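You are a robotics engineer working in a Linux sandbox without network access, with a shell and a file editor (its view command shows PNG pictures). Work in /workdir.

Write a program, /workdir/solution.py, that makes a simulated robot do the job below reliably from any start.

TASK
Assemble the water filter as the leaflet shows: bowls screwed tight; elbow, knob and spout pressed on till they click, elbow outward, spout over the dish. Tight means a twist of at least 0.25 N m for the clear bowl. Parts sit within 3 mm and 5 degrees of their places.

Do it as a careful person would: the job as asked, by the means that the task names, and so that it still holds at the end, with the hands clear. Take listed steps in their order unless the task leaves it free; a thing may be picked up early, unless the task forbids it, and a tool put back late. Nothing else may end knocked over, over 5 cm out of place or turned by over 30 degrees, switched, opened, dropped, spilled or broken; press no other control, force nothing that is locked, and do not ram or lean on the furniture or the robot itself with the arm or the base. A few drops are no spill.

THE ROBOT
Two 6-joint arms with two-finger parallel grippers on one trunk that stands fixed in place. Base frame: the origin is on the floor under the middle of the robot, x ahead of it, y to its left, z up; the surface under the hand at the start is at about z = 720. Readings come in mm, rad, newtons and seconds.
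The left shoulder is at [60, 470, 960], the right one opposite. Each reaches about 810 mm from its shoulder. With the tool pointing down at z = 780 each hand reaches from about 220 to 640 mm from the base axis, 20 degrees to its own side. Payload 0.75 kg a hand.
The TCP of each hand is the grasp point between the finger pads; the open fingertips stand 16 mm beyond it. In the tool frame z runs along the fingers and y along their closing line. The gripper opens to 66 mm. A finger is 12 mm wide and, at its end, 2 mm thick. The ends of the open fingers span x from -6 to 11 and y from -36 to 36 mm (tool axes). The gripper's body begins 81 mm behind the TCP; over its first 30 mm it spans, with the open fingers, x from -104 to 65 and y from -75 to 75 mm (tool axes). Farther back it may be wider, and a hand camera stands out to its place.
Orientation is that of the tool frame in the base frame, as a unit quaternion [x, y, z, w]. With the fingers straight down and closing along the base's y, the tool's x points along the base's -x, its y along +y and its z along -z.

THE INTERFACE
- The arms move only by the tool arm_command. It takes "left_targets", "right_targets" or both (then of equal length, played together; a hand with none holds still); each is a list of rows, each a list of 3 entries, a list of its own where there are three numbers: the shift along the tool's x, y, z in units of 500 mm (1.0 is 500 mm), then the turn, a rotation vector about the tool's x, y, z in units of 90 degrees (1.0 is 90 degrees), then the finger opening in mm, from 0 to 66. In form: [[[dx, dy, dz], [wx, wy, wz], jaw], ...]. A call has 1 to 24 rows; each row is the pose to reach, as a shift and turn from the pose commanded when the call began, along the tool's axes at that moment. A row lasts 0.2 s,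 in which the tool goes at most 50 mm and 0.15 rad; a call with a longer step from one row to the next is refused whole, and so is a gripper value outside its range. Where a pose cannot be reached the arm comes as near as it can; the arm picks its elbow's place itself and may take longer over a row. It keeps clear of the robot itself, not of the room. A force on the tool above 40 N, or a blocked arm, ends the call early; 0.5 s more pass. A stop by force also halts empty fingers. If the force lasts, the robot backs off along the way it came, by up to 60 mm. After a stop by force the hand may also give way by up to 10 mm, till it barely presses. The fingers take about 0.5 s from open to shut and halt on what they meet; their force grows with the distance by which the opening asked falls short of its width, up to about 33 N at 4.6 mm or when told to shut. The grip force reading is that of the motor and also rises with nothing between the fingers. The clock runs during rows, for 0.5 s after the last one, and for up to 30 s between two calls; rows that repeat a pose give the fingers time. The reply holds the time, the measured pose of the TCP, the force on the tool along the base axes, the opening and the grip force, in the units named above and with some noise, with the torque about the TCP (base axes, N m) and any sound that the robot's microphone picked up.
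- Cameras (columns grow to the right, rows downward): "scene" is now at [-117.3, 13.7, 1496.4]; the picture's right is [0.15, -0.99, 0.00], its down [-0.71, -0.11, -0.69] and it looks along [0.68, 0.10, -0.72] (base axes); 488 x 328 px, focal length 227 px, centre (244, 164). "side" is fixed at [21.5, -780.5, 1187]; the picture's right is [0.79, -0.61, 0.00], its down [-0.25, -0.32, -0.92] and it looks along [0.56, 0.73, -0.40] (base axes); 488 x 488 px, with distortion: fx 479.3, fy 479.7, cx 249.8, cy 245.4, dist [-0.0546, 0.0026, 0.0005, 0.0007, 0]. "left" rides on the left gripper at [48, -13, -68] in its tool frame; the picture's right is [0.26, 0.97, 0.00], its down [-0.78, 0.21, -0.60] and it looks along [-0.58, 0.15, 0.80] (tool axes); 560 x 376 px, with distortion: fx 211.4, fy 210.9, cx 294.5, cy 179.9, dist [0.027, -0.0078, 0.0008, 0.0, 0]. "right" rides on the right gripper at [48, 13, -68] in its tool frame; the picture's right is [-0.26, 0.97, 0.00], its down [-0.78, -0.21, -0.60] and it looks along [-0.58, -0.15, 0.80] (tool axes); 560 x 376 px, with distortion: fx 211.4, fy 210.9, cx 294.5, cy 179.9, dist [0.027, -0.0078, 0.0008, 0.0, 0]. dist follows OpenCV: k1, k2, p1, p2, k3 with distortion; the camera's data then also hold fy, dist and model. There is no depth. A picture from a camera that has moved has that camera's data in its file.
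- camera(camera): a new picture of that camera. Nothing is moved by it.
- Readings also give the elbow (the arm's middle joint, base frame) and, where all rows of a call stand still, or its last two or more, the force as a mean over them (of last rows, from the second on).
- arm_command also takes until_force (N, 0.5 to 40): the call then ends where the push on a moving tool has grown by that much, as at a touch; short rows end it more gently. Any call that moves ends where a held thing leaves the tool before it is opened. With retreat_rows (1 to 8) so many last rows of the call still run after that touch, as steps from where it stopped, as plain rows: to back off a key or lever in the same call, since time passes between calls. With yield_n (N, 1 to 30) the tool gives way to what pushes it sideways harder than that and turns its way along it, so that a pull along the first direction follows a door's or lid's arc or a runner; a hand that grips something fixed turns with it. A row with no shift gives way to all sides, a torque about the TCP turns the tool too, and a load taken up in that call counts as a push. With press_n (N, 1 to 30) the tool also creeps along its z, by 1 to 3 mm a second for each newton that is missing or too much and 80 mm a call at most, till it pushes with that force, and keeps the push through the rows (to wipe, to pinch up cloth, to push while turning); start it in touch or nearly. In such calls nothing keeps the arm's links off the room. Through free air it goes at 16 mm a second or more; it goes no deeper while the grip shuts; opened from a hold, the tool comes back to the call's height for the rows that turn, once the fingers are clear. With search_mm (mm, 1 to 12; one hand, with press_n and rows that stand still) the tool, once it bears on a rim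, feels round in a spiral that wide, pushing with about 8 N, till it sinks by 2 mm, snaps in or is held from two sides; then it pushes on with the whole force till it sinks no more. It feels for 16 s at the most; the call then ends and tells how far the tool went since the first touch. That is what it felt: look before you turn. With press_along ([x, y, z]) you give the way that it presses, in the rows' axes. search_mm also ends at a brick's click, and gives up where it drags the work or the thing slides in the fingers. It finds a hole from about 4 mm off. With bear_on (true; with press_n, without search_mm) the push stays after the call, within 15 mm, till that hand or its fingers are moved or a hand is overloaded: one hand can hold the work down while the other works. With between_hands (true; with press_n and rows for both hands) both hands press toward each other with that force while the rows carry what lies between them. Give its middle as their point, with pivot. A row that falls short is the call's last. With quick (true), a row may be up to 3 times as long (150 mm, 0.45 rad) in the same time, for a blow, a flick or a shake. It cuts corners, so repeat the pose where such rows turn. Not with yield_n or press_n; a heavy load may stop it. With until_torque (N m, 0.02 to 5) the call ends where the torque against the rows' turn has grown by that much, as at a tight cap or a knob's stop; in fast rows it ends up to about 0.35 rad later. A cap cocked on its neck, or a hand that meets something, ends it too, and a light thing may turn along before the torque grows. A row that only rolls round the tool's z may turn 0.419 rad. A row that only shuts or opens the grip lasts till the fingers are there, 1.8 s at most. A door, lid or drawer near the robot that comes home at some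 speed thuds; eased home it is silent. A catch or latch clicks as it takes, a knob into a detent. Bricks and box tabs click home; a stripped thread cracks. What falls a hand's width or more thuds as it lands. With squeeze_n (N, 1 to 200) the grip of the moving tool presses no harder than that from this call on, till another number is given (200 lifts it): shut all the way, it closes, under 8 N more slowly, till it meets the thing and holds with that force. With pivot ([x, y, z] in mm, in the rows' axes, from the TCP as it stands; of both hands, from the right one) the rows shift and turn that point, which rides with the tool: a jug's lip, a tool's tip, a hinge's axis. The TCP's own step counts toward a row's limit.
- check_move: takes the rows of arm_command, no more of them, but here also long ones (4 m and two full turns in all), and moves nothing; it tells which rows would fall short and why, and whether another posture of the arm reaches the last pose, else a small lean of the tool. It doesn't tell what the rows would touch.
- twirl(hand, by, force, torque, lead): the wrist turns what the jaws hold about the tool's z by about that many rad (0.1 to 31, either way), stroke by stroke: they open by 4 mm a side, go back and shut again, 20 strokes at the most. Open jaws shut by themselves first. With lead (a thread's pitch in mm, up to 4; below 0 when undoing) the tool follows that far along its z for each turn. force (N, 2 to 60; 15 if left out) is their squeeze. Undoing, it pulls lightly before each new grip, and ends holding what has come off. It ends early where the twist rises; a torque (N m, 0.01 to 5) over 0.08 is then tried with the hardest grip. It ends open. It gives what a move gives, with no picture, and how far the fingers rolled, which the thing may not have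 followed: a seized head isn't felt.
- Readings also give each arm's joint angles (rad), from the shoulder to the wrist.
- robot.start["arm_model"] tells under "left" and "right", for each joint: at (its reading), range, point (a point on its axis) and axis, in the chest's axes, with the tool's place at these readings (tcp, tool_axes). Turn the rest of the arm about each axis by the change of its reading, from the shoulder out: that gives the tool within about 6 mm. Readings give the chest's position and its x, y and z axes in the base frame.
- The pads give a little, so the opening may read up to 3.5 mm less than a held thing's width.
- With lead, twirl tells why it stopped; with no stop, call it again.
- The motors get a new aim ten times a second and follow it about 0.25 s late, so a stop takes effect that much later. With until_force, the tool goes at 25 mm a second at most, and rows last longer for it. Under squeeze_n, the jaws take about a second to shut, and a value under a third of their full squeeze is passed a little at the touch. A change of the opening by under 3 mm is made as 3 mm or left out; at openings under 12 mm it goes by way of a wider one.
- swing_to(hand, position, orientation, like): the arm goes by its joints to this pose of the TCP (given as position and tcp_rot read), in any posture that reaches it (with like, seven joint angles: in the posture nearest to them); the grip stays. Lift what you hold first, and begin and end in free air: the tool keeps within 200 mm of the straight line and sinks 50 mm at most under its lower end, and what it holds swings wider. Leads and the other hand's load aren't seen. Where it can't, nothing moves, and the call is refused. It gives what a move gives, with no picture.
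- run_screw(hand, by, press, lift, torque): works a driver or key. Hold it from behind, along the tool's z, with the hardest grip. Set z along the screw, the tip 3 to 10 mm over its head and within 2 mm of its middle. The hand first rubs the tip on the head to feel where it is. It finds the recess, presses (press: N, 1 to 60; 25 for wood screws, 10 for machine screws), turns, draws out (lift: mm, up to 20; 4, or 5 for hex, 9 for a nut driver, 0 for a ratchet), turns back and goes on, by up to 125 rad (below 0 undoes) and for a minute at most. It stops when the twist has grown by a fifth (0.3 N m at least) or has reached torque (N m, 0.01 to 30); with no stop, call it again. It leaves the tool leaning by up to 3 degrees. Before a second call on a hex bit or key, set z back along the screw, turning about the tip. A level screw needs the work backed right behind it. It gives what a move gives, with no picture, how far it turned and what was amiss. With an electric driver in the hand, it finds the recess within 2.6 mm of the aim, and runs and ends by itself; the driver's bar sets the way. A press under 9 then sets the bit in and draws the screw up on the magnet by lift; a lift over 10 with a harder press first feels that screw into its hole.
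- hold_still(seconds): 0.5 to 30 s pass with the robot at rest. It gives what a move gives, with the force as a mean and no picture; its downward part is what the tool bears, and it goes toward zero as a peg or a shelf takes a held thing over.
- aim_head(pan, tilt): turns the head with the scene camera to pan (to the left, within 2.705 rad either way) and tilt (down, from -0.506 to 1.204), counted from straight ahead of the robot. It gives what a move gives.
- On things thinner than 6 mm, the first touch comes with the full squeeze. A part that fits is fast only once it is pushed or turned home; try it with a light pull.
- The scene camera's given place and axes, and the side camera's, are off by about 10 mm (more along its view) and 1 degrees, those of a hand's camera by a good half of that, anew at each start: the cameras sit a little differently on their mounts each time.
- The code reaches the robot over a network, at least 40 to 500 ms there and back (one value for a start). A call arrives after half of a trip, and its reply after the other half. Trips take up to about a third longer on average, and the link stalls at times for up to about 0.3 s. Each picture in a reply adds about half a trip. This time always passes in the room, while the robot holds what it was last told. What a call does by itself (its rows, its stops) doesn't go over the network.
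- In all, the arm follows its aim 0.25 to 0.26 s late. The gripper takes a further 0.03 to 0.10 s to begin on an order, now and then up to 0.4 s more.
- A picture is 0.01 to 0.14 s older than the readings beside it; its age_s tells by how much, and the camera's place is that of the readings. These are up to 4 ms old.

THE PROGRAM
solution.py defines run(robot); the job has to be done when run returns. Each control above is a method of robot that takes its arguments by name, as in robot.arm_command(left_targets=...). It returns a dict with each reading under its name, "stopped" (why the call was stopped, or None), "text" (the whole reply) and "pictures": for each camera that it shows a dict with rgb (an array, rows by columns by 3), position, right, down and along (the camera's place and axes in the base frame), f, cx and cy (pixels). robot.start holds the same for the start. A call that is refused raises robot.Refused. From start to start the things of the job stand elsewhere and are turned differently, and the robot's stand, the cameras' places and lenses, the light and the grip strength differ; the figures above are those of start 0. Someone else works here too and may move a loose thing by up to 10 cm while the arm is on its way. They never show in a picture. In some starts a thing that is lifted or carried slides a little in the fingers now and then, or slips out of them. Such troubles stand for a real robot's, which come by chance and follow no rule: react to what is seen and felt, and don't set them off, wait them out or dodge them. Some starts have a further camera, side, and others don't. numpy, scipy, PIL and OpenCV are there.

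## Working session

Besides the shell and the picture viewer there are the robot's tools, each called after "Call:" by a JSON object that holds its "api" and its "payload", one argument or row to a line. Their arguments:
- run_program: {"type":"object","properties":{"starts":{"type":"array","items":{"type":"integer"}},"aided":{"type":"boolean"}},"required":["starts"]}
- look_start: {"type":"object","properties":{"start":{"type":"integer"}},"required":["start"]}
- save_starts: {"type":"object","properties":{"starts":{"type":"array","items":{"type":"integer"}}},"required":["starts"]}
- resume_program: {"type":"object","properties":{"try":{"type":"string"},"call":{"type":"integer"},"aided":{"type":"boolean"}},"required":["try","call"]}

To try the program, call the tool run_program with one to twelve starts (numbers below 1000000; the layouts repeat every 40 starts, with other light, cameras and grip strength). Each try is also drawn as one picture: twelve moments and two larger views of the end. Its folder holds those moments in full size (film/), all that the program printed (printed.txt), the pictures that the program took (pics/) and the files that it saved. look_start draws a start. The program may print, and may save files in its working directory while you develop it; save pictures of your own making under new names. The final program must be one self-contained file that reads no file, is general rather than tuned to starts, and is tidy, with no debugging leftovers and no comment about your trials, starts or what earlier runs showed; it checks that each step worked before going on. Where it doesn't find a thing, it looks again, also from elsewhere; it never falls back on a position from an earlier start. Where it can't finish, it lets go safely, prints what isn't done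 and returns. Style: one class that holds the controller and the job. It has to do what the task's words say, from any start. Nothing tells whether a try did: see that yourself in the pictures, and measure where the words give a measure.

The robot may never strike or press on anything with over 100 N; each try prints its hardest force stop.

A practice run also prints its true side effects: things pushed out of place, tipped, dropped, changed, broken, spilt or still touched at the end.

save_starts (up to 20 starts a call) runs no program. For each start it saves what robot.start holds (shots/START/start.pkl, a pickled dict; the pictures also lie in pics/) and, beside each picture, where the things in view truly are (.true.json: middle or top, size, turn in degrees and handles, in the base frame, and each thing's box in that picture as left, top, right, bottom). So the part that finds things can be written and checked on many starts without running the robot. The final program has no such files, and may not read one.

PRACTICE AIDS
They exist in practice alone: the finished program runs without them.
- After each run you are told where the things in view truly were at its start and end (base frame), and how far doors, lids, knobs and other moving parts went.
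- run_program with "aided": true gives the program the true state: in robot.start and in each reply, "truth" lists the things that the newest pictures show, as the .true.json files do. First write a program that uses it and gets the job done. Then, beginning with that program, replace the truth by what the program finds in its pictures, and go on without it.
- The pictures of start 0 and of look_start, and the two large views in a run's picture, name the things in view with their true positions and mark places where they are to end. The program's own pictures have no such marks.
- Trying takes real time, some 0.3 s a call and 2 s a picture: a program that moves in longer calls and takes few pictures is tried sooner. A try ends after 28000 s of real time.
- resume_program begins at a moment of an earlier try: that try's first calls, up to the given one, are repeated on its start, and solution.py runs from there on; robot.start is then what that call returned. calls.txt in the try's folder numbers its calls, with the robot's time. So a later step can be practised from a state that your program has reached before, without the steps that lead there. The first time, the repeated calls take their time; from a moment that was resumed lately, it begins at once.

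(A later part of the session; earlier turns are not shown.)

```bash
cd /workdir && wc -l dev/src/*.py && cat dev/src/a_geo.py dev/src/c_models.py
```

```text
  148 dev/src/a_geo.py
  308 dev/src/b_vis.py
  203 dev/src/c_models.py
  273 dev/src/d_robot.py
   99 dev/src/e_find.py
  174 dev/src/f_plan.py
  129 dev/src/g_handle.py
 1334 total
"""Assembles the water filter with two soft arms and the cameras on their hands.

Lengths are in mm and angles in rad. A pose is a 4 x 4 matrix in the robot's base frame.
"""
from functools import lru_cache
from types import SimpleNamespace as NS

import cv2
import numpy as np
from scipy.sparse.csgraph import dijkstra
from scipy.spatial.transform import Rotation

cv2.setNumThreads(1)
X, Y, Z = np.eye(3)
TABLE = 720.0


# ---------------------------------------------------------------- geometry

def dot(a, b):
    return np.einsum('...i,...i', a, b)


def norm(v):
    return np.sqrt(dot(v, v))


def unit(v):
    v = np.asarray(v, float)
    return v / np.maximum(norm(v), 1e-9)[..., None]


def cross(a, b):
    return a[..., [1, 2, 0]] * b[..., [2, 0, 1]] - a[..., [2, 0, 1]] * b[..., [1, 2, 0]]


def shift(p):
    """The pose, or the poses, that shift by p."""
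    p = np.asarray(p, float)
    T = np.tile(np.eye(4), p.shape[:-1] + (1, 1))
    T[..., :3, 3] = p
    return T


def spin(axis, angle):
    """The pose, or the poses, that turn about axis 0, 1 or 2."""
    T = np.tile(np.eye(4), np.shape(angle) + (1, 1))
    i, j = (axis + 1) % 3, (axis + 2) % 3
    T[..., i, i] = T[..., j, j] = np.cos(angle)
    T[..., j, i] = np.sin(angle)
    T[..., i, j] = -T[..., j, i]
    return T


def frame(origin, z, x):
    """The pose with this origin and z axis whose x axis comes nearest to x."""
    z = unit(z)
    y = unit(cross(z, np.asarray(x, float)))
    T = shift(origin + 0 * y)
    T[..., :3, :3] = np.stack(np.broadcast_arrays(cross(y, z), y, z), -1)
    return T


def inv(T):
    back = shift(-np.einsum('...ji,...j', T[..., :3, :3], T[..., :3, 3]))
    back[..., :3, :3] = np.swapaxes(T[..., :3, :3], -1, -2)
    return back


def carry(T, points):
    """Points of a frame, seen from outside of it."""
    origin = T[..., :3, 3] if np.ndim(points) == 1 else T[..., None, :3, 3]
    return np.asarray(points, float) @ np.swapaxes(T[..., :3, :3], -1, -2) + origin


def twist(x):
    """The pose of a shift and a rotation vector."""
    T = shift(x[..., :3])
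    T[..., :3, :3] = Rotation.from_rotvec(x[..., 3:]).as_matrix()
    return T


def untwist(T):
    return np.concatenate([T[..., :3, 3], Rotation.from_matrix(T[..., :3, :3]).as_rotvec()], -1)


def angle(a, b):
    return np.arccos(np.clip(dot(unit(a), unit(b)), -1, 1))


def belief(mm, degrees, axes=np.eye(4)):
    """The information matrix of a pose that is known this well along and about some axes, given in its frame."""
    spread = np.r_[np.broadcast_to(mm, 3), np.radians(np.broadcast_to(degrees, 3))]
    J = untwist(inv(axes) @ twist(1e-4 * np.eye(6)) @ axes) * 1e4 / spread
    return J @ J.T


def mesh(*ranges):
    """All combinations of the given values, one flat array for each range."""
    return [a.ravel() for a in np.meshgrid(*ranges, indexing='ij')]


# ---------------------------------------------------------------- the arms

SIDES = dict(left=1, right=-1)
LINKS = ((2, (0, 0, 0)), (1, (59.6, 0, 300)), (1, (0, 0, 300)), (2, (0, 0, 0)), (1, (0, 0, 0)), (2, (0, 0, 199.75)))
LOW = np.array([-2.0, -1.7, 0.5, -2.9, 0.25, -2.95])
HIGH = np.array([2.0, 1.2, 2.75, 2.9, 2.12, 2.95])
# How far each joint trails its aim: by itself, for each N m of weight, and the same two against its motion.
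LAG = np.array([[0, 0, 5.5, 0], [6.5, -3.6, 7, 0.8], [0, -3.2, 5.5, 0], [0, 0, 1.5, 0], [-1.5, 0, 1.5, 0], [0, 0, 3, 0]]) * 1e-3
ERROR_SPREAD = np.r_[8, 8, 8, np.radians([1.5, 2, 2, 4, 4, 4]), 0.7, 0.7, 0.7, np.radians([0.3, 0.3, 0.3])]


def links(root, q):
    """The frames at the far end of each link, for joint angles q."""
    T, frames = shift(root), []
    for j, (axis, length) in enumerate(LINKS):
        T = T @ spin(axis, q[..., j]) @ shift(length)
        frames.append(T)
    return frames


def joints_for(root, T):
    """The joint angles that give the tool poses T. Out of reach, the elbow comes out straight."""
    wrist = T[..., :3, 3] - T[..., :3, 2] * LINKS[5][1][2] - root
    (offset, _, upper), lower = LINKS[1][1], LINKS[2][1][2]
    kink, upper = np.arctan2(offset, upper), np.hypot(offset, upper)
    waist = np.arctan2(wrist[..., 1], wrist[..., 0])
    bend = np.arccos(np.clip((dot(wrist, wrist) - upper ** 2 - lower ** 2) / (2 * upper * lower), -1, 1))
    shoulder = angle(wrist, Z) - np.arctan2(lower * np.sin(bend), upper + lower * np.cos(bend)) - kink
    M = spin(1, -shoulder - bend - kink) @ spin(2, -waist) @ T
    return np.stack([waist, shoulder, bend + kink, np.arctan2(M[..., 1, 2], M[..., 0, 2]),
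                     np.arccos(np.clip(M[..., 2, 2], -1, 1)), np.arctan2(M[..., 2, 1], -M[..., 2, 0])], -1)


def lag_terms(q, trend):
    """What each joint's lag depends on: the torque of the arm's weight and which way it last went."""
    frames = links(np.zeros(3), q)
    F = [T[..., :3, 3] for T in frames]
    masses = ((0.8, F[1] / 2), (0.7, (F[1] + F[2]) / 2), (0.9, 0.45 * F[5] + 0.55 * F[2]))
    torque = np.stack([sum(dot(frames[j][..., :3, LINKS[j][0]], cross(centre - F[min(j - 1, 2) if j else 0], -9.81e-3 * mass * Z))
                           for mass, centre in masses[max(0, min(j - 1, 2)):]) for j in range(6)], -1)
    return np.stack(np.broadcast_arrays(1.0, torque, trend, trend * np.abs(torque)), -1)


def pointing(place, heading, tilt, roll=0.0):
    """A tool pose that leans by tilt from straight down toward heading, the camera behind it."""
    return shift(place) @ spin(2, heading) @ spin(1, np.pi - tilt) @ spin(2, roll)


# ---------------------------------------------------------------- the things

NECKS = (133.7, 46.5, -40.7)
DECK, NECK_TOP, TRAY, PEG_TOP = 27.5, 42.7, 9.7, 41.4
INLET, TAP, OUTLET, SEAT = (0.2, 198.8), (-27.9, -113.9), (24.25, -114), (0, -185)
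SEATS = dict(elbow=shift([*INLET, DECK]) @ spin(2, np.pi / 2), knob=shift([*TAP, DECK]), dish=shift([*SEAT, TRAY]),
             grid=shift([*SEAT, TRAY + 19]), spout=shift([*OUTLET, DECK]) @ spin(2, np.arctan2(*np.subtract(SEAT, OUTLET)[::-1])))
UPRIGHT = np.eye(4)
AROUND = np.radians(np.arange(0, 360, 15))
STAND_OFF, LIFT = 55.0, 40.0
REGRASP = 2.5  # The cost of setting a thing down on its way.
PAD = np.array([2.5, 0, 9])
LOOKOUTS = ((400, 120, 965, -0.5, 0), (490, 130, 1020, -0.4, 0.2), (540, 310, 1020, 0, 0.25), (550, 470, 965, -0.1, 0.1),
            (420, 500, 965, -0.1, 0), (400, 330, 965, 0.1, 0), (230, 170, 965, -0.4, 0), (250, 330, 965, -0.1, -0.1), (250, 470, 965, 0.1, 0))


def bulk(rounds=(), boxes=()):
    """The room that a thing takes: cylinders (foot, axis, length, radius, bore) and boxes (corners)."""
    rounds = [(np.array(foot, float), unit(axis), *sizes) for foot, axis, *sizes in rounds]
    balls, turn = [], np.linspace(0, 2 * np.pi, 10, endpoint=False)
    for foot, axis, length, radius, _ in rounds:
        if length > 2 * radius or radius < 6:
            heights = np.linspace(min(radius, length / 2), max(length - radius, length / 2), int(length / max(radius, 8)) + 1)
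            balls += [np.r_[foot + height * axis, radius] for height in heights]
        if radius >= 6:
            rim = carry(frame(foot, axis, axis[[1, 2, 0]]), radius * np.c_[np.cos(turn), np.sin(turn), 0 * turn])
            balls += list(np.c_[np.r_[rim, rim + length * axis], np.zeros(20)])
    balls += [np.r_[corner, 0] for low, high in boxes for corner in zip(*mesh(*zip(low, high)))]
    return NS(rounds=rounds, boxes=np.reshape(boxes, (-1, 2, 3)), balls=np.array(balls))


def distance(room, points):
    """How far points, given in a thing's frame, are outside of it."""
    beyond = []
    for foot, axis, length, radius, bore in room.rounds:
        height = (points - foot) @ axis
        out = norm(points - foot - height[..., None] * axis)
        beyond.append(np.stack([np.maximum(out - radius, bore - out) if bore else out - radius, np.maximum(-height, height - length)], -1))
    beyond += [np.maximum(low - points, points - high) for low, high in room.boxes]
    return np.min([norm(np.maximum(b, 0)) + np.minimum(b.max(-1), 0) for b in beyond], 0)


def hand_balls(side, width):
    """Balls that cover the hand at this opening, as x, y, z and radius in the tool's frame."""
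    balls = [(x, y * (width / 2 + out), 16 - depth, 0.03 * depth)
             for depth in (0, 6, 13, 22, 33, 46, 62) for y in (1, -1) for x in (8 + 0.25 * depth, -3 - 0.36 * depth)
             for out in (0.1 * depth, 2.3 + min(0.435 * depth, 25))]
    balls += [(x, y, -84, 23) for x in (-14, 8) for y in (-58, -29, 0, 29, 58)]
    balls += [(44, -10 * side, -75, 25), (-96, 0, -111, 28), (-58, 0, -116, 26), (0, 0, -125, 34), (0, 0, -165, 34), (0, 0, -205, 42)]
    return np.array(balls)


def opening_for(width):
    return min(width + 11.5, 66.0)


def grips(point, width, tilts, headings=(0,), pad=8.0, penalty=0.0):
    """Ways to hold a thing, with a point of it between the pads, pad mm beyond the TCP."""
    heading, tilt = np.radians(mesh(headings, tilts))
    return [(T, width, penalty) for T in pointing(np.array(point, float), heading, tilt) @ shift([-2.5, 0, -pad])]


def circle(radius, height, count=8):
    turn = np.linspace(0, 2 * np.pi, count, endpoint=False)
    return np.c_[radius * np.cos(turn), radius * np.sin(turn), np.full(count, height)]


def block(xs, ys, zs):
    return np.c_[tuple(mesh(xs, ys, zs))]


def kind(form, room, probes, holds, rests, rise, symmetric=True, squeeze=200, drop=0.0):
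    """A kind of part. Its origin is where it meets its seat, and z points up from there."""
    poses, widths, penalties = map(np.array, zip(*holds))
    return NS(form=form, room=room, probes=probes, holds=poses, widths=widths, penalties=penalties, rests=rests, rise=rise,
              symmetric=symmetric, squeeze=squeeze, drop=drop, middle=room.balls[:, :3].mean(0))


def lying(height, droop=0.0, roll=0.0):
    return shift(height * Z) @ spin(1, np.radians(90 + droop)) @ spin(2, np.radians(roll))


def ring_kind():
    form = shape(tubes=[(circle(27, 2, 48)[np.arange(-1, 48)], 2.0, 'red')])
    probes = ('red', 2, circle(27, 2, 24)), ('red', -1, circle(18, 2)), ('red', -1, circle(36, 2))
    holds = grips((0, 27, 2), 4, range(-60, 61, 10), (0, 180), pad=12)
    return kind(form, bulk([((0, 0, 0), Z, 4, 29, 25)]), probes, holds, [UPRIGHT, shift(12 * Z), shift(DECK * Z)], 12, drop=19)


def candle_kind(colour):
    form = shape([((0, 0, 0), Z, 4.5, 20.4, 0, 0.7, 'grey', 'f'), ((0, 0, 4.5), Z, 85.5, 19.8, 0, 0, colour, 's'),
                  ((0, 0, 90), Z, 4.5, 20.4, 6.4, 0.7, 'grey grey black', 'tTf')])
    holds = grips((0, 0, 78), 40, range(-90, 91, 10)) + grips((0, 0, 58), 40, range(-90, 91, 15), penalty=0.3)
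    probes = ((colour, 0.7, np.r_[circle(12, 12, 4), circle(12, 36, 4), circle(12, 60, 4)]), ('grey', 0.4, circle(14, 93, 6)),
              ('table', 0.2, circle(32, 0)), (colour, -0.4, circle(34, 12)), ('grey', -0.3, circle(32, 93, 6)))
    return kind(form, bulk([((0, 0, 0), Z, 95, 20.5, 0)]), probes, holds, [UPRIGHT, lying(20.5)], 38)


def bowl_kind():
    form = shape([((0, 0, 0), Z, 16, 29, 24.6, 0.7, 'blue', 'sftFT'), ((0, 0, 16), Z, 83, 26, 25.99, 5, 'glass', 'st')])
    holds = grips((0, 0, 80), 52, range(-100, 101, 10)) + grips((0, 0, 55), 52, range(-105, 106, 15), penalty=0.3)
    probes = (('blue', 1, circle(27, 8, 12)), ('glass', 0.4, np.r_[circle(14, 54, 4), circle(14, 84, 4)]),
              ('blue', -0.5, np.r_[circle(40, 8), circle(14, 54, 4)]))
    return kind(form, bulk([((0, 0, 0), Z, 16, 29, 0), ((0, 0, 16), Z, 83, 26, 0)]), probes, holds, [UPRIGHT, lying(29.5, 2)], 104)


def elbow_kind():
    form = shape([((0, 0, 0), Z, 31, 9.6, 5, 0.7, 'blue', 'sf'), ((0, 0, 24), Z, 10, 9.6, 0, 3, 'blue', 't'),
                  ((0, 0, 24.8), X, 21.2, 6.1, 0, 0, 'blue', 's'), ((21.2, 0, 24.8), X, 5.1, 7.3, 0, 0.7, 'blue', 'sft')], step=1.5)
    holds = grips((0, 0, 23), 19, range(-70, 71, 10), (0, 180))
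    for pad in (11, 13):
        holds += grips((8.3, 0, 24.8), 36, range(-120, 121, 15), (83, 90, 97, -83, -90, -97), pad, pad / 3 - 2.5)
        for turn in np.radians((85, 95, -85, -95)):
            end_to_end = grips((0, 0, 0), 34, range(-45, 46, 15), (0, 180), pad, pad / 3 - 2)
            holds += [(shift(17 * Z) @ spin(0, turn) @ T, *rest) for T, *rest in end_to_end]
    probes = (('blue', 0.6, block((-5, 5), 0, (4, 16, 29))), ('blue', 0.4, block((15, 22), 0, 25)),
              ('blue', -0.9, np.r_[block((-19, 22), 0, 4), block((-19, 36), 0, 25), block((0, 20), 0, 43), [(0, 0, -10)]]))
    return kind(form, bulk([((0, 0, 0), Z, 34, 9.6, 0), ((0, 0, 24.8), X, 26.3, 7.3, 0)]), probes, holds,
                [UPRIGHT, lying(9.6, 2, 85), lying(9.6, 2, -85)], 25, symmetric=False)


def knob_kind():
    form = shape([((0, 0, 0), Z, 21, 14, 0, 1.5, 'green', 'sft')], step=2)
    probes = ('green', 1, circle(8, 18)), ('green', -0.7, circle(24, 18))
    return kind(form, bulk([((0, 0, 0), Z, 21, 14, 0)]), probes, grips((0, 0, 13), 28, range(-70, 71, 10)), [UPRIGHT], 25)


def dish_kind():
    form = shape([((0, 0, 0), Z, 23.6, 28, 24.3, 0.7, 'slate slate black', 'sftT')])
    probes = ('slate', 1, np.r_[circle(22, 24, 12), circle(22, 6), circle(8, 6, 4)]), ('slate', -0.8, circle(37, 24, 12))
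    return kind(form, bulk([((0, 0, 0), Z, 24, 28, 0)]), probes, grips((0, 0, 16), 56, range(-60, 61, 10), pad=10), [UPRIGHT], 20)


def grid_kind():
    form = shape([((0, 0, 5), Z, 9, 28, 0, 0.7, 'chrome table', 't'), ((0, 0, 13.9), Z, 0.1, 28, 0, 0, 'table chrome', 't')])
    probes = ('grey', 1, np.r_[circle(23, 13, 12), circle(10, 13, 6)]), ('grey', -0.8, circle(35, 13, 12))
    return kind(form, bulk([((0, 0, 0), Z, 14, 28, 0)]), probes, grips((0, 0, 10), 56, range(-60, 61, 10), pad=12), [UPRIGHT], 20)


def spout_kind():
    x, z = np.array([(0, 30), (0, 130), (9, 143.5), (20, 151), (55, 152), (71, 145.5), (75, 132), (75.5, 112)]).T
    tube = np.c_[x, 0 * x, z]
    form = shape([((0, 0, 0), Z, 31, 9.8, 0, 0.7, 'chrome', 'sft')], tubes=[(tube, 4.1, 'chrome')])
    room = bulk([((0, 0, 0), Z, 31, 10.5, 0)] + [(a, b - a, norm(b - a), 4.5, 0) for a, b in zip(tube, tube[1:])])
    tilts = [sign * tilt for sign in (1, -1) for tilt in (35, 50, 65, 80, 95)]
    holds = [hold for height, width, pad, penalty in ((50, 9, 11.5, 0), (80, 9, 11.5, 0), (80, 9, 13, 1), (112, 9, 12.5, 1), (18, 20, 10.5, 0.5))
             for hold in grips((0, 0, height), width, tilts, range(0, 360, 30), pad, penalty)]
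    core = np.r_[block(0, 0, (8, 22, 45, 60, 75, 90, 105, 120)), tube[2:], [(37, 0, 152)]]
    beside = np.r_[block((-12, 12), 0, (45, 75, 105)), block(37, 0, (140, 164)), block((63, 88), 0, 120)]
    probes = ('chrome', 1, core), ('chrome', -0.8, beside)
    rests = [lying(height, droop, roll) for height, droop in ((11, 2.5), (11, -2), (17, 5), (10.5, -9)) for roll in (90, -90)]
    return kind(form, room, probes, holds, rests, 25, symmetric=False)


def base_kind():
    necks = [((0, y, DECK), Z, NECK_TOP - DECK, 24.5, 21.05) for y in NECKS]
    spigots = [((0, y, DECK), Z, 22.1, 5.9, 0) for y in NECKS]
    pegs = [((*place, DECK), Z, PEG_TOP - DECK, radius, 0) for place, radius in ((INLET, 4.8), (TAP, 3.9), (OUTLET, 6.4))]
    seat = ((*SEAT, TRAY), Z, 6.3, 32, 28.8)
    body, tray = ((-49.9, -141.5, 0), (49.9, 223.5, DECK)), ((-37.8, -223.5, 0), (37.8, -138.5, TRAY))
    form = shape([(*r, 0, 'white white shade', 'T') for r in necks + [seat]] + [(*r, 0, 'shade white', 't') for r in spigots]
                 + [(*r, 0.7, colour, 'st') for r, colour in zip(pegs, ('blue', 'brass', 'shade'))],
                 [(*body, 4.75, 'white'), (*tray, 1, 'white')])
    return NS(form=form, room=bulk(necks + spigots + pegs + [seat], [body, tray]), middle=np.zeros(3))


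def fixture(form, room, probes, rest=UPRIGHT):
    return NS(form=form, room=room, probes=probes, rests=[rest], symmetric=False, middle=room.balls[:, :3].mean(0))


def rack_kind():
    plate = (-30.5, -124, 0), (30.5, 124, 4)
    probes = (('wood', 0.7, block((-24, 24), np.linspace(-117, 117, 9), 4)), ('wood', 0.7, block((-24, 0, 24), (-117, 117), 4)),
              ('wood', -0.8, np.r_[block((-39, 39), (-100, 0, 100), 4), block((-15, 15), (-133, 133), 4)]))
    return fixture(shape(boxes=[(*plate, 0.5, 'wood')]), bulk(boxes=[plate] + [((x - 4, -120, 0), (x + 4, 120, 12)) for x in (-13.5, 13.5)]), probes)


def stand_kind():
    plate, post = ((-29, -90, 0), (29, 90, 7)), ((-14, -78, 0), Z, 114)
    probes = (('wood', 0.6, block((-22, 22), np.linspace(-82, 82, 6), 4)), ('wood', 0.4, block(-14, -78, (36, 60, 84, 102))),
              ('wood', -0.8, np.r_[block((-38, 38), (-60, 0, 60), 4), block((-15, 15), (-99, 99), 4)]))
    room = bulk([(*post, 10, 0), ((8, -5, 0), Z, 21, 6.5, 0), ((8, 54, 0), Z, 21, 4.5, 0)], [plate])
    return fixture(shape([(*post, 9, 0, 1, 'wood', 'st')], [(*plate, 0.5, 'wood')]), room, probes)


def leaflet_kind():
    lines = [(-205 * Y, 205 * Y, -Z, 80, 'grey')] + [(210 * out + 5 * Z, 210 * out + 120 * Z, out, 30, 'grey') for out in (Y, -Y)]
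    probes = (('grey', 1, block(0, np.linspace(-200, 200, 11), (13, 40, 101))), ('table', 0.5, block(-9, np.linspace(-200, 200, 11), -4)),
              ('table', 0.5, block(0, (-221, 221), (13, 40))))
    return fixture(shape(lines=lines), bulk(boxes=[((-4, -214, 0), (100, 214, 301))]), probes, spin(1, np.radians(27)))


KINDS = dict(leaflet=leaflet_kind(), stand=stand_kind(), rack=rack_kind(),
             ring=ring_kind(), sediment=candle_kind('grey'), carbon=candle_kind('black'), ceramic=candle_kind('orange'),
             bowl=bowl_kind(), elbow=elbow_kind(), knob=knob_kind(), dish=dish_kind(), grid=grid_kind(), spout=spout_kind())
BASE = base_kind()
BASE.probes = (('white', 1.0, block((-36, 36), np.linspace(-130, 210, 12), DECK)), ('white', 0.2, block((-20, 20), (-170, -205), TRAY)),
               ('table', 0.4, block((-90, 68), np.linspace(-130, 210, 8), DECK)), ('table', 0.3, block((-30, 0, 30), (-250, 244), DECK)))
ON_STAND = shift([8, -5, 7]) @ spin(2, np.arctan2(-73, -22))
UNSEEN = bulk(boxes=[((-500, -900, 0), (500, 900, 170)), ((150, -300, 0), (500, 300, 275))])
BENCH = bulk(boxes=[((-400, -700, 750), (158, 700, 835))])
```

```bash
cd /workdir && cat dev/src/d_robot.py dev/src/e_find.py
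```

```text
class Trouble(Exception):
    """A step did not work out."""


class FilterAssembly:
    """The controller of the two arms and the job that they do."""

    def __init__(self, robot):
        self.robot, self.reply = robot, robot.start
        self.arms = [self.new_arm(name, side) for name, side in SIDES.items()]
        self.tables, self.sightings, self.base, self.things, self.fixtures = {}, [], None, [], []
        self.table = None
        self.random = np.random.default_rng(0)

    def new_arm(self, name, side):
        arm = NS(name=name, side=side, root=np.array([60, 470 * side, 960.0]), errors=np.zeros(15), jaw=66.0, load=None,
                 home=np.array([0.15 * side, -0.25, 1.95, 0, 1.35, 0]), aim=None, adrift=True, trend=np.zeros(6),
                 lag=LAG.copy(), lag_info=np.tile(np.diag([1, 10, 4, 100.0]), (6, 1, 1)))
        arm.mount = arm.given_mount = inv(self.read_pose(arm)) @ camera_pose(self.reply['pictures'][name])
        return arm

    # ------------------------------------------------------------ where the arms are

    def reading(self, arm, name):
        return np.array(self.reply[f'{arm.name}_{name}'], float)

    def read_pose(self, arm):
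        return twist(np.r_[self.reading(arm, 'position'), Rotation.from_quat(self.reading(arm, 'tcp_rot')).as_rotvec()])

    def joints(self, arm):
        """The joint readings, from the tool's pose, which is read more finely than they are."""
        return joints_for(arm.root, self.read_pose(arm))

    def tool(self, arm, q=None, errors=None):
        """Where the tool truly is at these joint readings, or now."""
        q, errors = self.joints(arm) if q is None else q, arm.errors if errors is None else errors
        return links(arm.root + errors[:3], q + errors[3:9])[-1] @ twist(errors[9:])

    def solve(self, arm, T):
        """The joint readings that truly give the tool poses T."""
        return joints_for(arm.root + arm.errors[:3], T @ inv(twist(arm.errors[9:]))) - arm.errors[3:9]

    # ------------------------------------------------------------ moving

    def swing(self, arm, q):
        """Goes to q through free air and thereby learns the commanded pose anew."""
        arm.aim = q + dot(arm.lag, lag_terms(q, 0))
        T = links(arm.root, arm.aim)[-1]
        self.reply = self.robot.swing_to(hand=arm.name, position=T[:3, 3].tolist(),
                                         orientation=Rotation.from_matrix(T[:3, :3]).as_quat().tolist())
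        arm.adrift = False

    def bearing(self, arm):
        """Where each joint stands in its band of friction, from -1 to 1."""
        if arm.adrift:
            return arm.trend
        q = self.joints(arm)
        middle, top = (dot(arm.lag, lag_terms(q, trend)) for trend in (0, 1))
        return np.clip((arm.aim - q - middle) / np.maximum(top - middle, 1e-3), -1, 1)

    def send(self, arm, aims, **options):
        """Commands these joint angles, one row each. Tells why the arm stopped, if it did."""
        for first in range(0, len(aims), 24):
            batch = aims[first:first + 24]
            steps = untwist(inv(links(arm.root, arm.aim)[-1]) @ links(arm.root, batch)[-1])
            rows = [[(step[:3] / 500).tolist(), (step[3:] / (np.pi / 2)).tolist(), float(arm.jaw)] for step in steps]
            self.reply = self.robot.arm_command(**{arm.name + '_targets': rows}, **options)
            arm.aim = batch[-1]
            if self.reply['stopped']:
                arm.aim, arm.adrift = self.joints(arm), True
                return self.reply['stopped']
        return None

    def follow(self, arm, path, pace=40.0, afresh=False, **options):
        """Follows a fine path of joint readings, easing in and out and making up for sag and friction.

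        Afresh, the aims come from the model of the lag alone; else they go on from the last aim.
        """
        path = np.r_[[self.joints(arm)], path]
        T = links(arm.root, path)[-1]
        steps = untwist(inv(T[:-1]) @ T[1:])
        effort = np.max([norm(steps[:, :3]) / pace, norm(steps[:, 3:]) / 0.11, np.abs(np.diff(path, axis=0)).max(1) / 0.13], 0)
        effort = np.r_[0, np.cumsum(effort + 1e-9)]
        count = int(effort[-1] + 3) if effort[-1] > 0.5 else 1
        speed = np.minimum(3, np.minimum(np.arange(count + 1), count + 1 - np.arange(count + 1)))
        rows = np.stack([np.interp(np.cumsum(speed) / speed.sum() * effort[-1], effort, q) for q in path.T], 1)
        trends = [self.bearing(arm)]
        for step in np.diff(rows, axis=0):
            trends.append(np.clip(trends[-1] + step / 0.002, -1, 1))
        terms, arm.trend = lag_terms(rows, np.array(trends)), trends[-1]
        aims = rows + dot(arm.lag, terms)
        fade = np.minimum(np.arange(count)[:, None] / 3, 1) if afresh else 0
        stopped = self.send(arm, aims[1:] + (arm.aim - aims[0]) * (1 - fade), **options)
        if afresh and count > 4 and not (stopped or arm.adrift):
            arm.lag_info += terms[-1][:, :, None] * terms[-1][:, None]
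            gain = np.linalg.solve(arm.lag_info, terms[-1][..., None])[..., 0]
            arm.lag += gain * np.clip(rows[-1] - self.joints(arm), -0.01, 0.01)[:, None]
        return stopped

    def glide(self, arm, goal, pace=15.0, **options):
        """Moves the tool straight to a pose."""
        return self.follow(arm, self.line(arm, self.tool(arm), goal), pace, **options)

    def settle(self, arm, goal, point, axis, across=0.6):
        """Brings a point that rides with the tool to its place at the goal, most exactly across the axis.

        The big joints stick and slip, above all when they turn back, so small errors are left to the wrist.
        """
        weights = np.r_[np.diag([3.0, 3, 0.7]) @ frame(np.zeros(3), axis, axis[[1, 2, 0]] + 0.1)[:3, :3].T @ np.eye(3, 6),
                        50 * np.eye(3, 6, 3)]

        def error(q):
            T = self.tool(arm, q)
            return np.concatenate([carry(goal, point) - carry(T, point), untwist(goal @ inv(T))[..., 3:]], -1)

        for attempt in range(6):
            q = self.joints(arm)
            miss, wanted = error(q), self.solve(arm, goal) - q
            free = np.abs(wanted) > np.where(wanted * self.bearing(arm) > 0, [4, 3, 6, 0, 0, 0], [8, 6, 12, 0, 0, 0]) * 1e-3
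            if norm(cross(miss[:3], axis)) < across * (1 + attempt / 5) and not free[:3].any():
                break
            J = weights @ (miss - error(q + 1e-4 * np.eye(6))).T * 1e4 * free
            if self.follow(arm, [q + 0.85 * np.linalg.solve(J.T @ J + 400 * np.eye(6), J.T @ weights @ miss)]):
                break
        miss = error(self.joints(arm))
        self.note('settled', attempt, miss * [1, 1, 1, 57, 57, 57])
        return miss

    def arrive(self, arm, goal, point, way, across=0.6):
        """Comes to a pose along a way, stopping short at first so that no joint has to turn back."""
        self.glide(arm, shift(-3.5 * way) @ goal, 8)
        return self.settle(arm, goal, point, way, across)

    def press(self, arm, force, rows=2, **options):
        """Pushes straight down with this force."""
        stopped = self.send(arm, np.tile(arm.aim, (rows, 1)), press_n=force, press_along=(-self.tool(arm)[2, :3]).tolist(), **options)
        arm.adrift = True
        return stopped

    def line(self, arm, start, goal):
        """The joint readings along a straight way of the tool."""
        step = untwist(inv(start) @ goal)
        count = int(max(norm(step[:3]) / 6, norm(step[3:]) / 0.04)) + 1
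        return self.solve(arm, start @ twist(np.linspace(0, 1, count + 1)[1:, None] * step))

    def set_jaw(self, arm, opening, rows=1, **options):
        arm.jaw = opening
        self.send(arm, np.tile(arm.aim, (rows, 1)), **options)

    # ------------------------------------------------------------ looking

    def look(self, camera):
        """A new view from a hand or, with None, from the head."""
        name = camera.name if camera else 'scene'
        picture = self.robot.camera(camera=name)['pictures'][name]
        if name not in self.tables:
            self.tables[name] = table_colour(picture['rgb'])
        view = make_view(picture, self.tables[name])
        if camera:
            view.arm, view.width = camera, self.reading(camera, 'width')
            view.q = joints_for(camera.root, view.pose @ inv(camera.given_mount))
            view.tool = self.tool(camera, view.q)
            view.pose = view.tool @ camera.mount
            mask_fingers(view, camera.mount, view.width)
        return view

    def calibrate_mount(self, arm):
        """Finds the camera's true place on the hand from the outlines of the fingers."""
        views = []
        for opening in (20, 42, 66):
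            self.set_jaw(arm, opening, 3)
            views.append(self.look(arm))
            views[-1].free[:], views[-1].pose = 1, np.eye(4)
        forms, known, results = [finger_shape(view.width) for view in views], belief((5, 5, 10), 0.7), []
        for depth in (0, -14, 14):
            error = np.r_[0, 0, depth, 0, 0, 0.0]
            for reach in (45, 40, 30, 20, 14, 10, 6, 4, 3, 2):
                T, info, pull, hits = inv(arm.mount @ twist(error)), known, -known @ error, []
                for view, form in zip(views, forms):
                    edges = find_edges(view, form, T, reach)
                    miss, J = misses(view, edges, T)
                    slope = J[:, :3] @ T[:3, :3].T
                    J = -np.c_[slope, cross(carry(T, edges.points), slope)]
                    weighted = J.T * edges.weight / ((1 + (2 * miss / reach) ** 2) * (0.7 + 0.15 * reach)) ** 2
                    info, pull = info + weighted @ J, pull + weighted @ miss
                    hits += list((edges.weight > 0) & (np.abs(miss) < 1))
                error += np.linalg.solve(info, pull)
            results.append((np.mean(hits), error))
        share, error = max(results, key=lambda result: result[0])
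        self.note('mount', arm.name, share, error * [1, 1, 1, 100, 100, 100])
        if share > 0.6:
            arm.mount = arm.mount @ twist(error)
        return share > 0.6

    def sight_base(self, view, result):
        """Adds a sighting of the base and refits the errors of both arms and the base's place to all."""
        spread = 3 * np.linalg.inv(result.info + belief(50, 10)) + np.linalg.inv(belief(0.5, 0.12))
        self.sightings.append((view.arm.side, view.q, inv(view.arm.mount @ inv(view.pose) @ result.pose),
                               np.linalg.cholesky(np.linalg.inv(spread)).T))
        sides, q, seen, weights = map(np.array, zip(*self.sightings))

        def residuals(x):
            base, out = shift([x[0], x[1], TABLE]) @ spin(2, x[2]), np.zeros((len(q), 6))
            for arm, errors in zip(self.arms, x[3:].reshape(2, -1)):
                own = sides == arm.side
                if own.any():
                    out[own] = untwist(seen[own] @ inv(self.tool(arm, q[own], errors)) @ base)
            return dot(weights, out[:, None])

        x = np.r_[self.base[:2, 3], untwist(self.base)[5], self.arms[0].errors, self.arms[1].errors]
        known = np.diag(np.r_[0, 0, 0, ERROR_SPREAD ** -2, ERROR_SPREAD ** -2])
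        for scale in (100, 5, 3):
            miss = residuals(x)
            J = np.stack([1e4 * (residuals(x + 1e-4 * e) - miss).ravel() for e in np.eye(len(x))], 1)
            weighted = J.T * np.repeat(1 / (1 + dot(miss, miss) / scale ** 2), 6)
            x = x - np.linalg.solve(weighted @ J + known, weighted @ miss.ravel() + known @ x)
        self.base = shift([x[0], x[1], TABLE]) @ spin(2, x[2])
        self.arms[0].errors, self.arms[1].errors = x[3:].reshape(2, -1)
        view.pose = self.tool(view.arm, view.q) @ view.arm.mount
        return norm(residuals(x))

    def find_base(self):
        yaws = np.radians(np.arange(-30, 31, 3))
        (score, self.base), = best_of(match(chart([self.look(None)]), BASE, UPRIGHT, yaws, 1), 1)
        self.note('base', score, untwist(self.base))

    def calibrate_arm(self, arm):
        """Looks at the base from many postures, to learn how the arm's readings err."""
        targets = carry(self.base, block(0, np.arange(-90, 91, 10) + 40 * arm.side, DECK))
        good, tour = 0, self.viewpoints(arm, targets, 14)[::-1]
        while tour and good < 10:
            self.travel(arm, tour.pop(int(np.argmin(norm(tour - self.joints(arm)))) if good else -1))
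            view = self.look(arm)
            if good < 3:
                starts = [self.base @ shift([x, y, 0]) for x, y in zip(*mesh((0, -30, 30) if not good else 0, (0, -24, 24, -48, 48)))]
                result = max((fit([view], BASE.form, T, belief(15, 4), (24, 16, 10, 6, 4)) for T in starts), key=lambda r: r.count)
                result = fit([view], BASE.form, result.pose, belief(50, 10), (4, 3, 2))
            else:
                result = fit([view], BASE.form, self.base, belief(15, 4), (14, 8, 5, 3, 2))
            self.note('view', arm.name, result.share, result.count, untwist(inv(self.base) @ result.pose) * [1, 1, 1, 57, 57, 57])
            if result.share > 0.65 and result.count > 120:
                misfit = self.sight_base(view, result)
                good += 1
        if good < 5:
            raise Trouble(f'the {arm.name} camera does not make out the base')
        self.note('errors', arm.name, arm.errors * np.repeat([1, 57, 57, 1, 57], 3), misfit, self.base[:3, 3])

    def overview(self, arm):
        """Views of this arm's half of the table from high above."""
        views, arm.jaw = [], 66.0
        for x, y, z, heading, tilt in LOOKOUTS:
            self.travel(arm, self.solve(arm, pointing([x, y * arm.side, z], heading * arm.side, tilt)))
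            views.append(self.look(arm))
        return views

    def calibrate(self):
        for arm in self.arms:
            self.swing(arm, arm.home)
        self.find_base()
        self.fixtures = [(UNSEEN, self.base)]
        views = []
        for arm in self.arms:
            self.calibrate_mount(arm)
            self.calibrate_arm(arm)
            views += self.overview(arm)
        for view in views:
            view.pose = self.tool(view.arm, view.q) @ view.arm.mount
        return views

    def note(self, *words, **extra):
        pass

    # ------------------------------------------------------------ finding things

    def named(self, name):
        return [thing for thing in self.things if thing.name == name]

    @staticmethod
    def nearest_views(views, room, pose, count=4):
        """The views that show most of a thing, from closest by."""
        points = carry(pose, room.balls[:, :3])
        worth = [visibility(view, points) ** 2 / norm(view.pose[:3, 3] - points.mean(0)) for view in views]
        return [views[i] for i in np.argsort(worth)[::-1][:count] if worth[i] > 0] or views[:1]

    def may_rest(self, thing, pose, slack):
        """Whether this place is not taken by anything else."""
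        kind = thing.kind
        for other in self.things:
            if other is not thing and other.pose is not None:
                apart = 100 if {thing.name, other.name} == {'rack', 'stand'} else 25 * (other.name == thing.name)
                if norm(carry(other.pose, other.kind.middle) - carry(pose, kind.middle)) < apart:
                    return False
        cores = [foot + axis * length / 2 for foot, axis, length, _, bore in kind.room.rounds if not bore]
        points = carry(pose, np.vstack([kind.room.balls[:, :3], kind.probes[0][2]] + cores))
        points[:, 2] = np.maximum(points[:, 2], TABLE)
        return self.gaps(points, 0, self.obstacles([thing])).min() > -slack

    def candidates(self, thing, views, table, count):
        """Fits of a thing at its likeliest places, the best first."""
        kind, found, results = thing.kind, [], []
        for rest in kind.rests:
            step = 360 if kind.symmetric and rest[2, 2] > 0.9 else 4 if np.ptp(kind.room.balls[:, :3]) > 130 else 15
            spots = match(table, kind, rest, np.radians(np.arange(0, 360, step)), 4 + count, self.table)
            found += best_of([(score, pose) for score, pose in best_of(spots, 32) if self.may_rest(thing, pose, 10)], 2 + 4 * count)
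        found = best_of(found, 6 + 6 * count)
        if thing.name == 'spout':
            found += [(0.6, stand.pose @ ON_STAND) for stand in self.named('stand') if stand.pose is not None]
        for score, pose in found:
            near = self.nearest_views(views, kind.room, pose)
            result = self.refit(near, thing, pose, reaches=(7, 5, 3, 2))
            result = self.refit(near, thing, result.pose, reaches=(4, 3, 2))
            result.probed = score
            result.worth = result.count / (result.count / max(result.share, 0.01) + 15) + 0.5 * score
            results.append(result)
        return sorted(results, key=lambda result: -result.worth)

    def locate(self, things, views, table):
        """Seeks these things on a chart of the views. Those not found are left without a pose."""
        for thing in things:
            thing.pose = None
        for name in KINDS:
            wanted = [thing for thing in things if thing.name == name]
            for result in self.candidates(wanted[0], views, table, len(wanted)) if wanted else ():
                if wanted and result.share > 0.42 and result.worth > 0.68 and self.may_rest(wanted[0], result.pose, 5):
                    self.note('found', name, result.worth, result.probed, result.share, untwist(result.pose))
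                    wanted.pop(0).pose = result.pose

    def viewpoints(self, arm, targets, count, away=(170, 260)):
        """Free and widely differing postures from which the hand's camera sees these targets."""
        targets = targets[self.random.integers(len(targets), size=900)]
        heading, tilt, roll, away = self.random.uniform((-1.0, -0.1, -1.2, away[0]), (1.0, 0.7, 1.2, away[1]), (900, 4)).T
        heading += np.arctan2(*(targets - arm.root).T[1::-1])
        q = self.solve(arm, pointing(targets, heading, tilt, roll) @ shift(away[:, None] * -Z))
        q = q[((q > LOW + 0.1) & (q < HIGH - 0.1)).all(1) & (np.abs(q[:, 5]) < 1.9)]
        q = q[(self.clearance(arm, q, self.swept_balls(arm), self.obstacles()) > 20) & (self.tool(arm, q)[:, 2, 3] > TABLE + 140)]
        tour = [q[np.argmin(norm(q - np.median(q, 0)))]] if len(q) else []
        while 0 < len(tour) < count:
            tour.append(q[np.argmax(norm((q[:, None] - tour) * [3, 2, 2, 1, 1.5, 0.7]).min(1))])
        return tour

    def views_of(self, place, count, scatter=0.0, away=(170, 260)):
        """Views of a place by the hand on its side."""
        arm = min(self.arms, key=lambda arm: norm(arm.root - place))
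        arm.jaw, views = 66.0, []
        for q in self.viewpoints(arm, place + circle(scatter, 0), count, away):
            self.travel(arm, q)
            views.append(self.look(arm))
        return views

    def survey(self, things, views=None):
        """Seeks these things on the whole table."""
        for _ in range(3):
            views = views or [view for arm in self.arms for view in self.overview(arm)]
            table = chart(views)
            self.table = table_top(table) if self.table is None else self.table
            self.locate(things, views, table)
            things, views = [thing for thing in things if thing.pose is None], None
            if not things:
                return

    def seek(self, thing):
        """Finds a thing again that is no longer where it was, close by or else anywhere."""
        if thing.pose is not None:
            place = np.r_[carry(thing.pose, thing.kind.middle)[:2], TABLE + 20]
            views = self.views_of(place, 4, 50, (200, 280))
            self.locate([thing], views, chart(views, place[:2] - 240, place[:2] + 240))
        if thing.pose is None:
            self.survey([thing])
        if thing.pose is None:
            raise Trouble(f'the {thing.name} is nowhere to be seen')
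```

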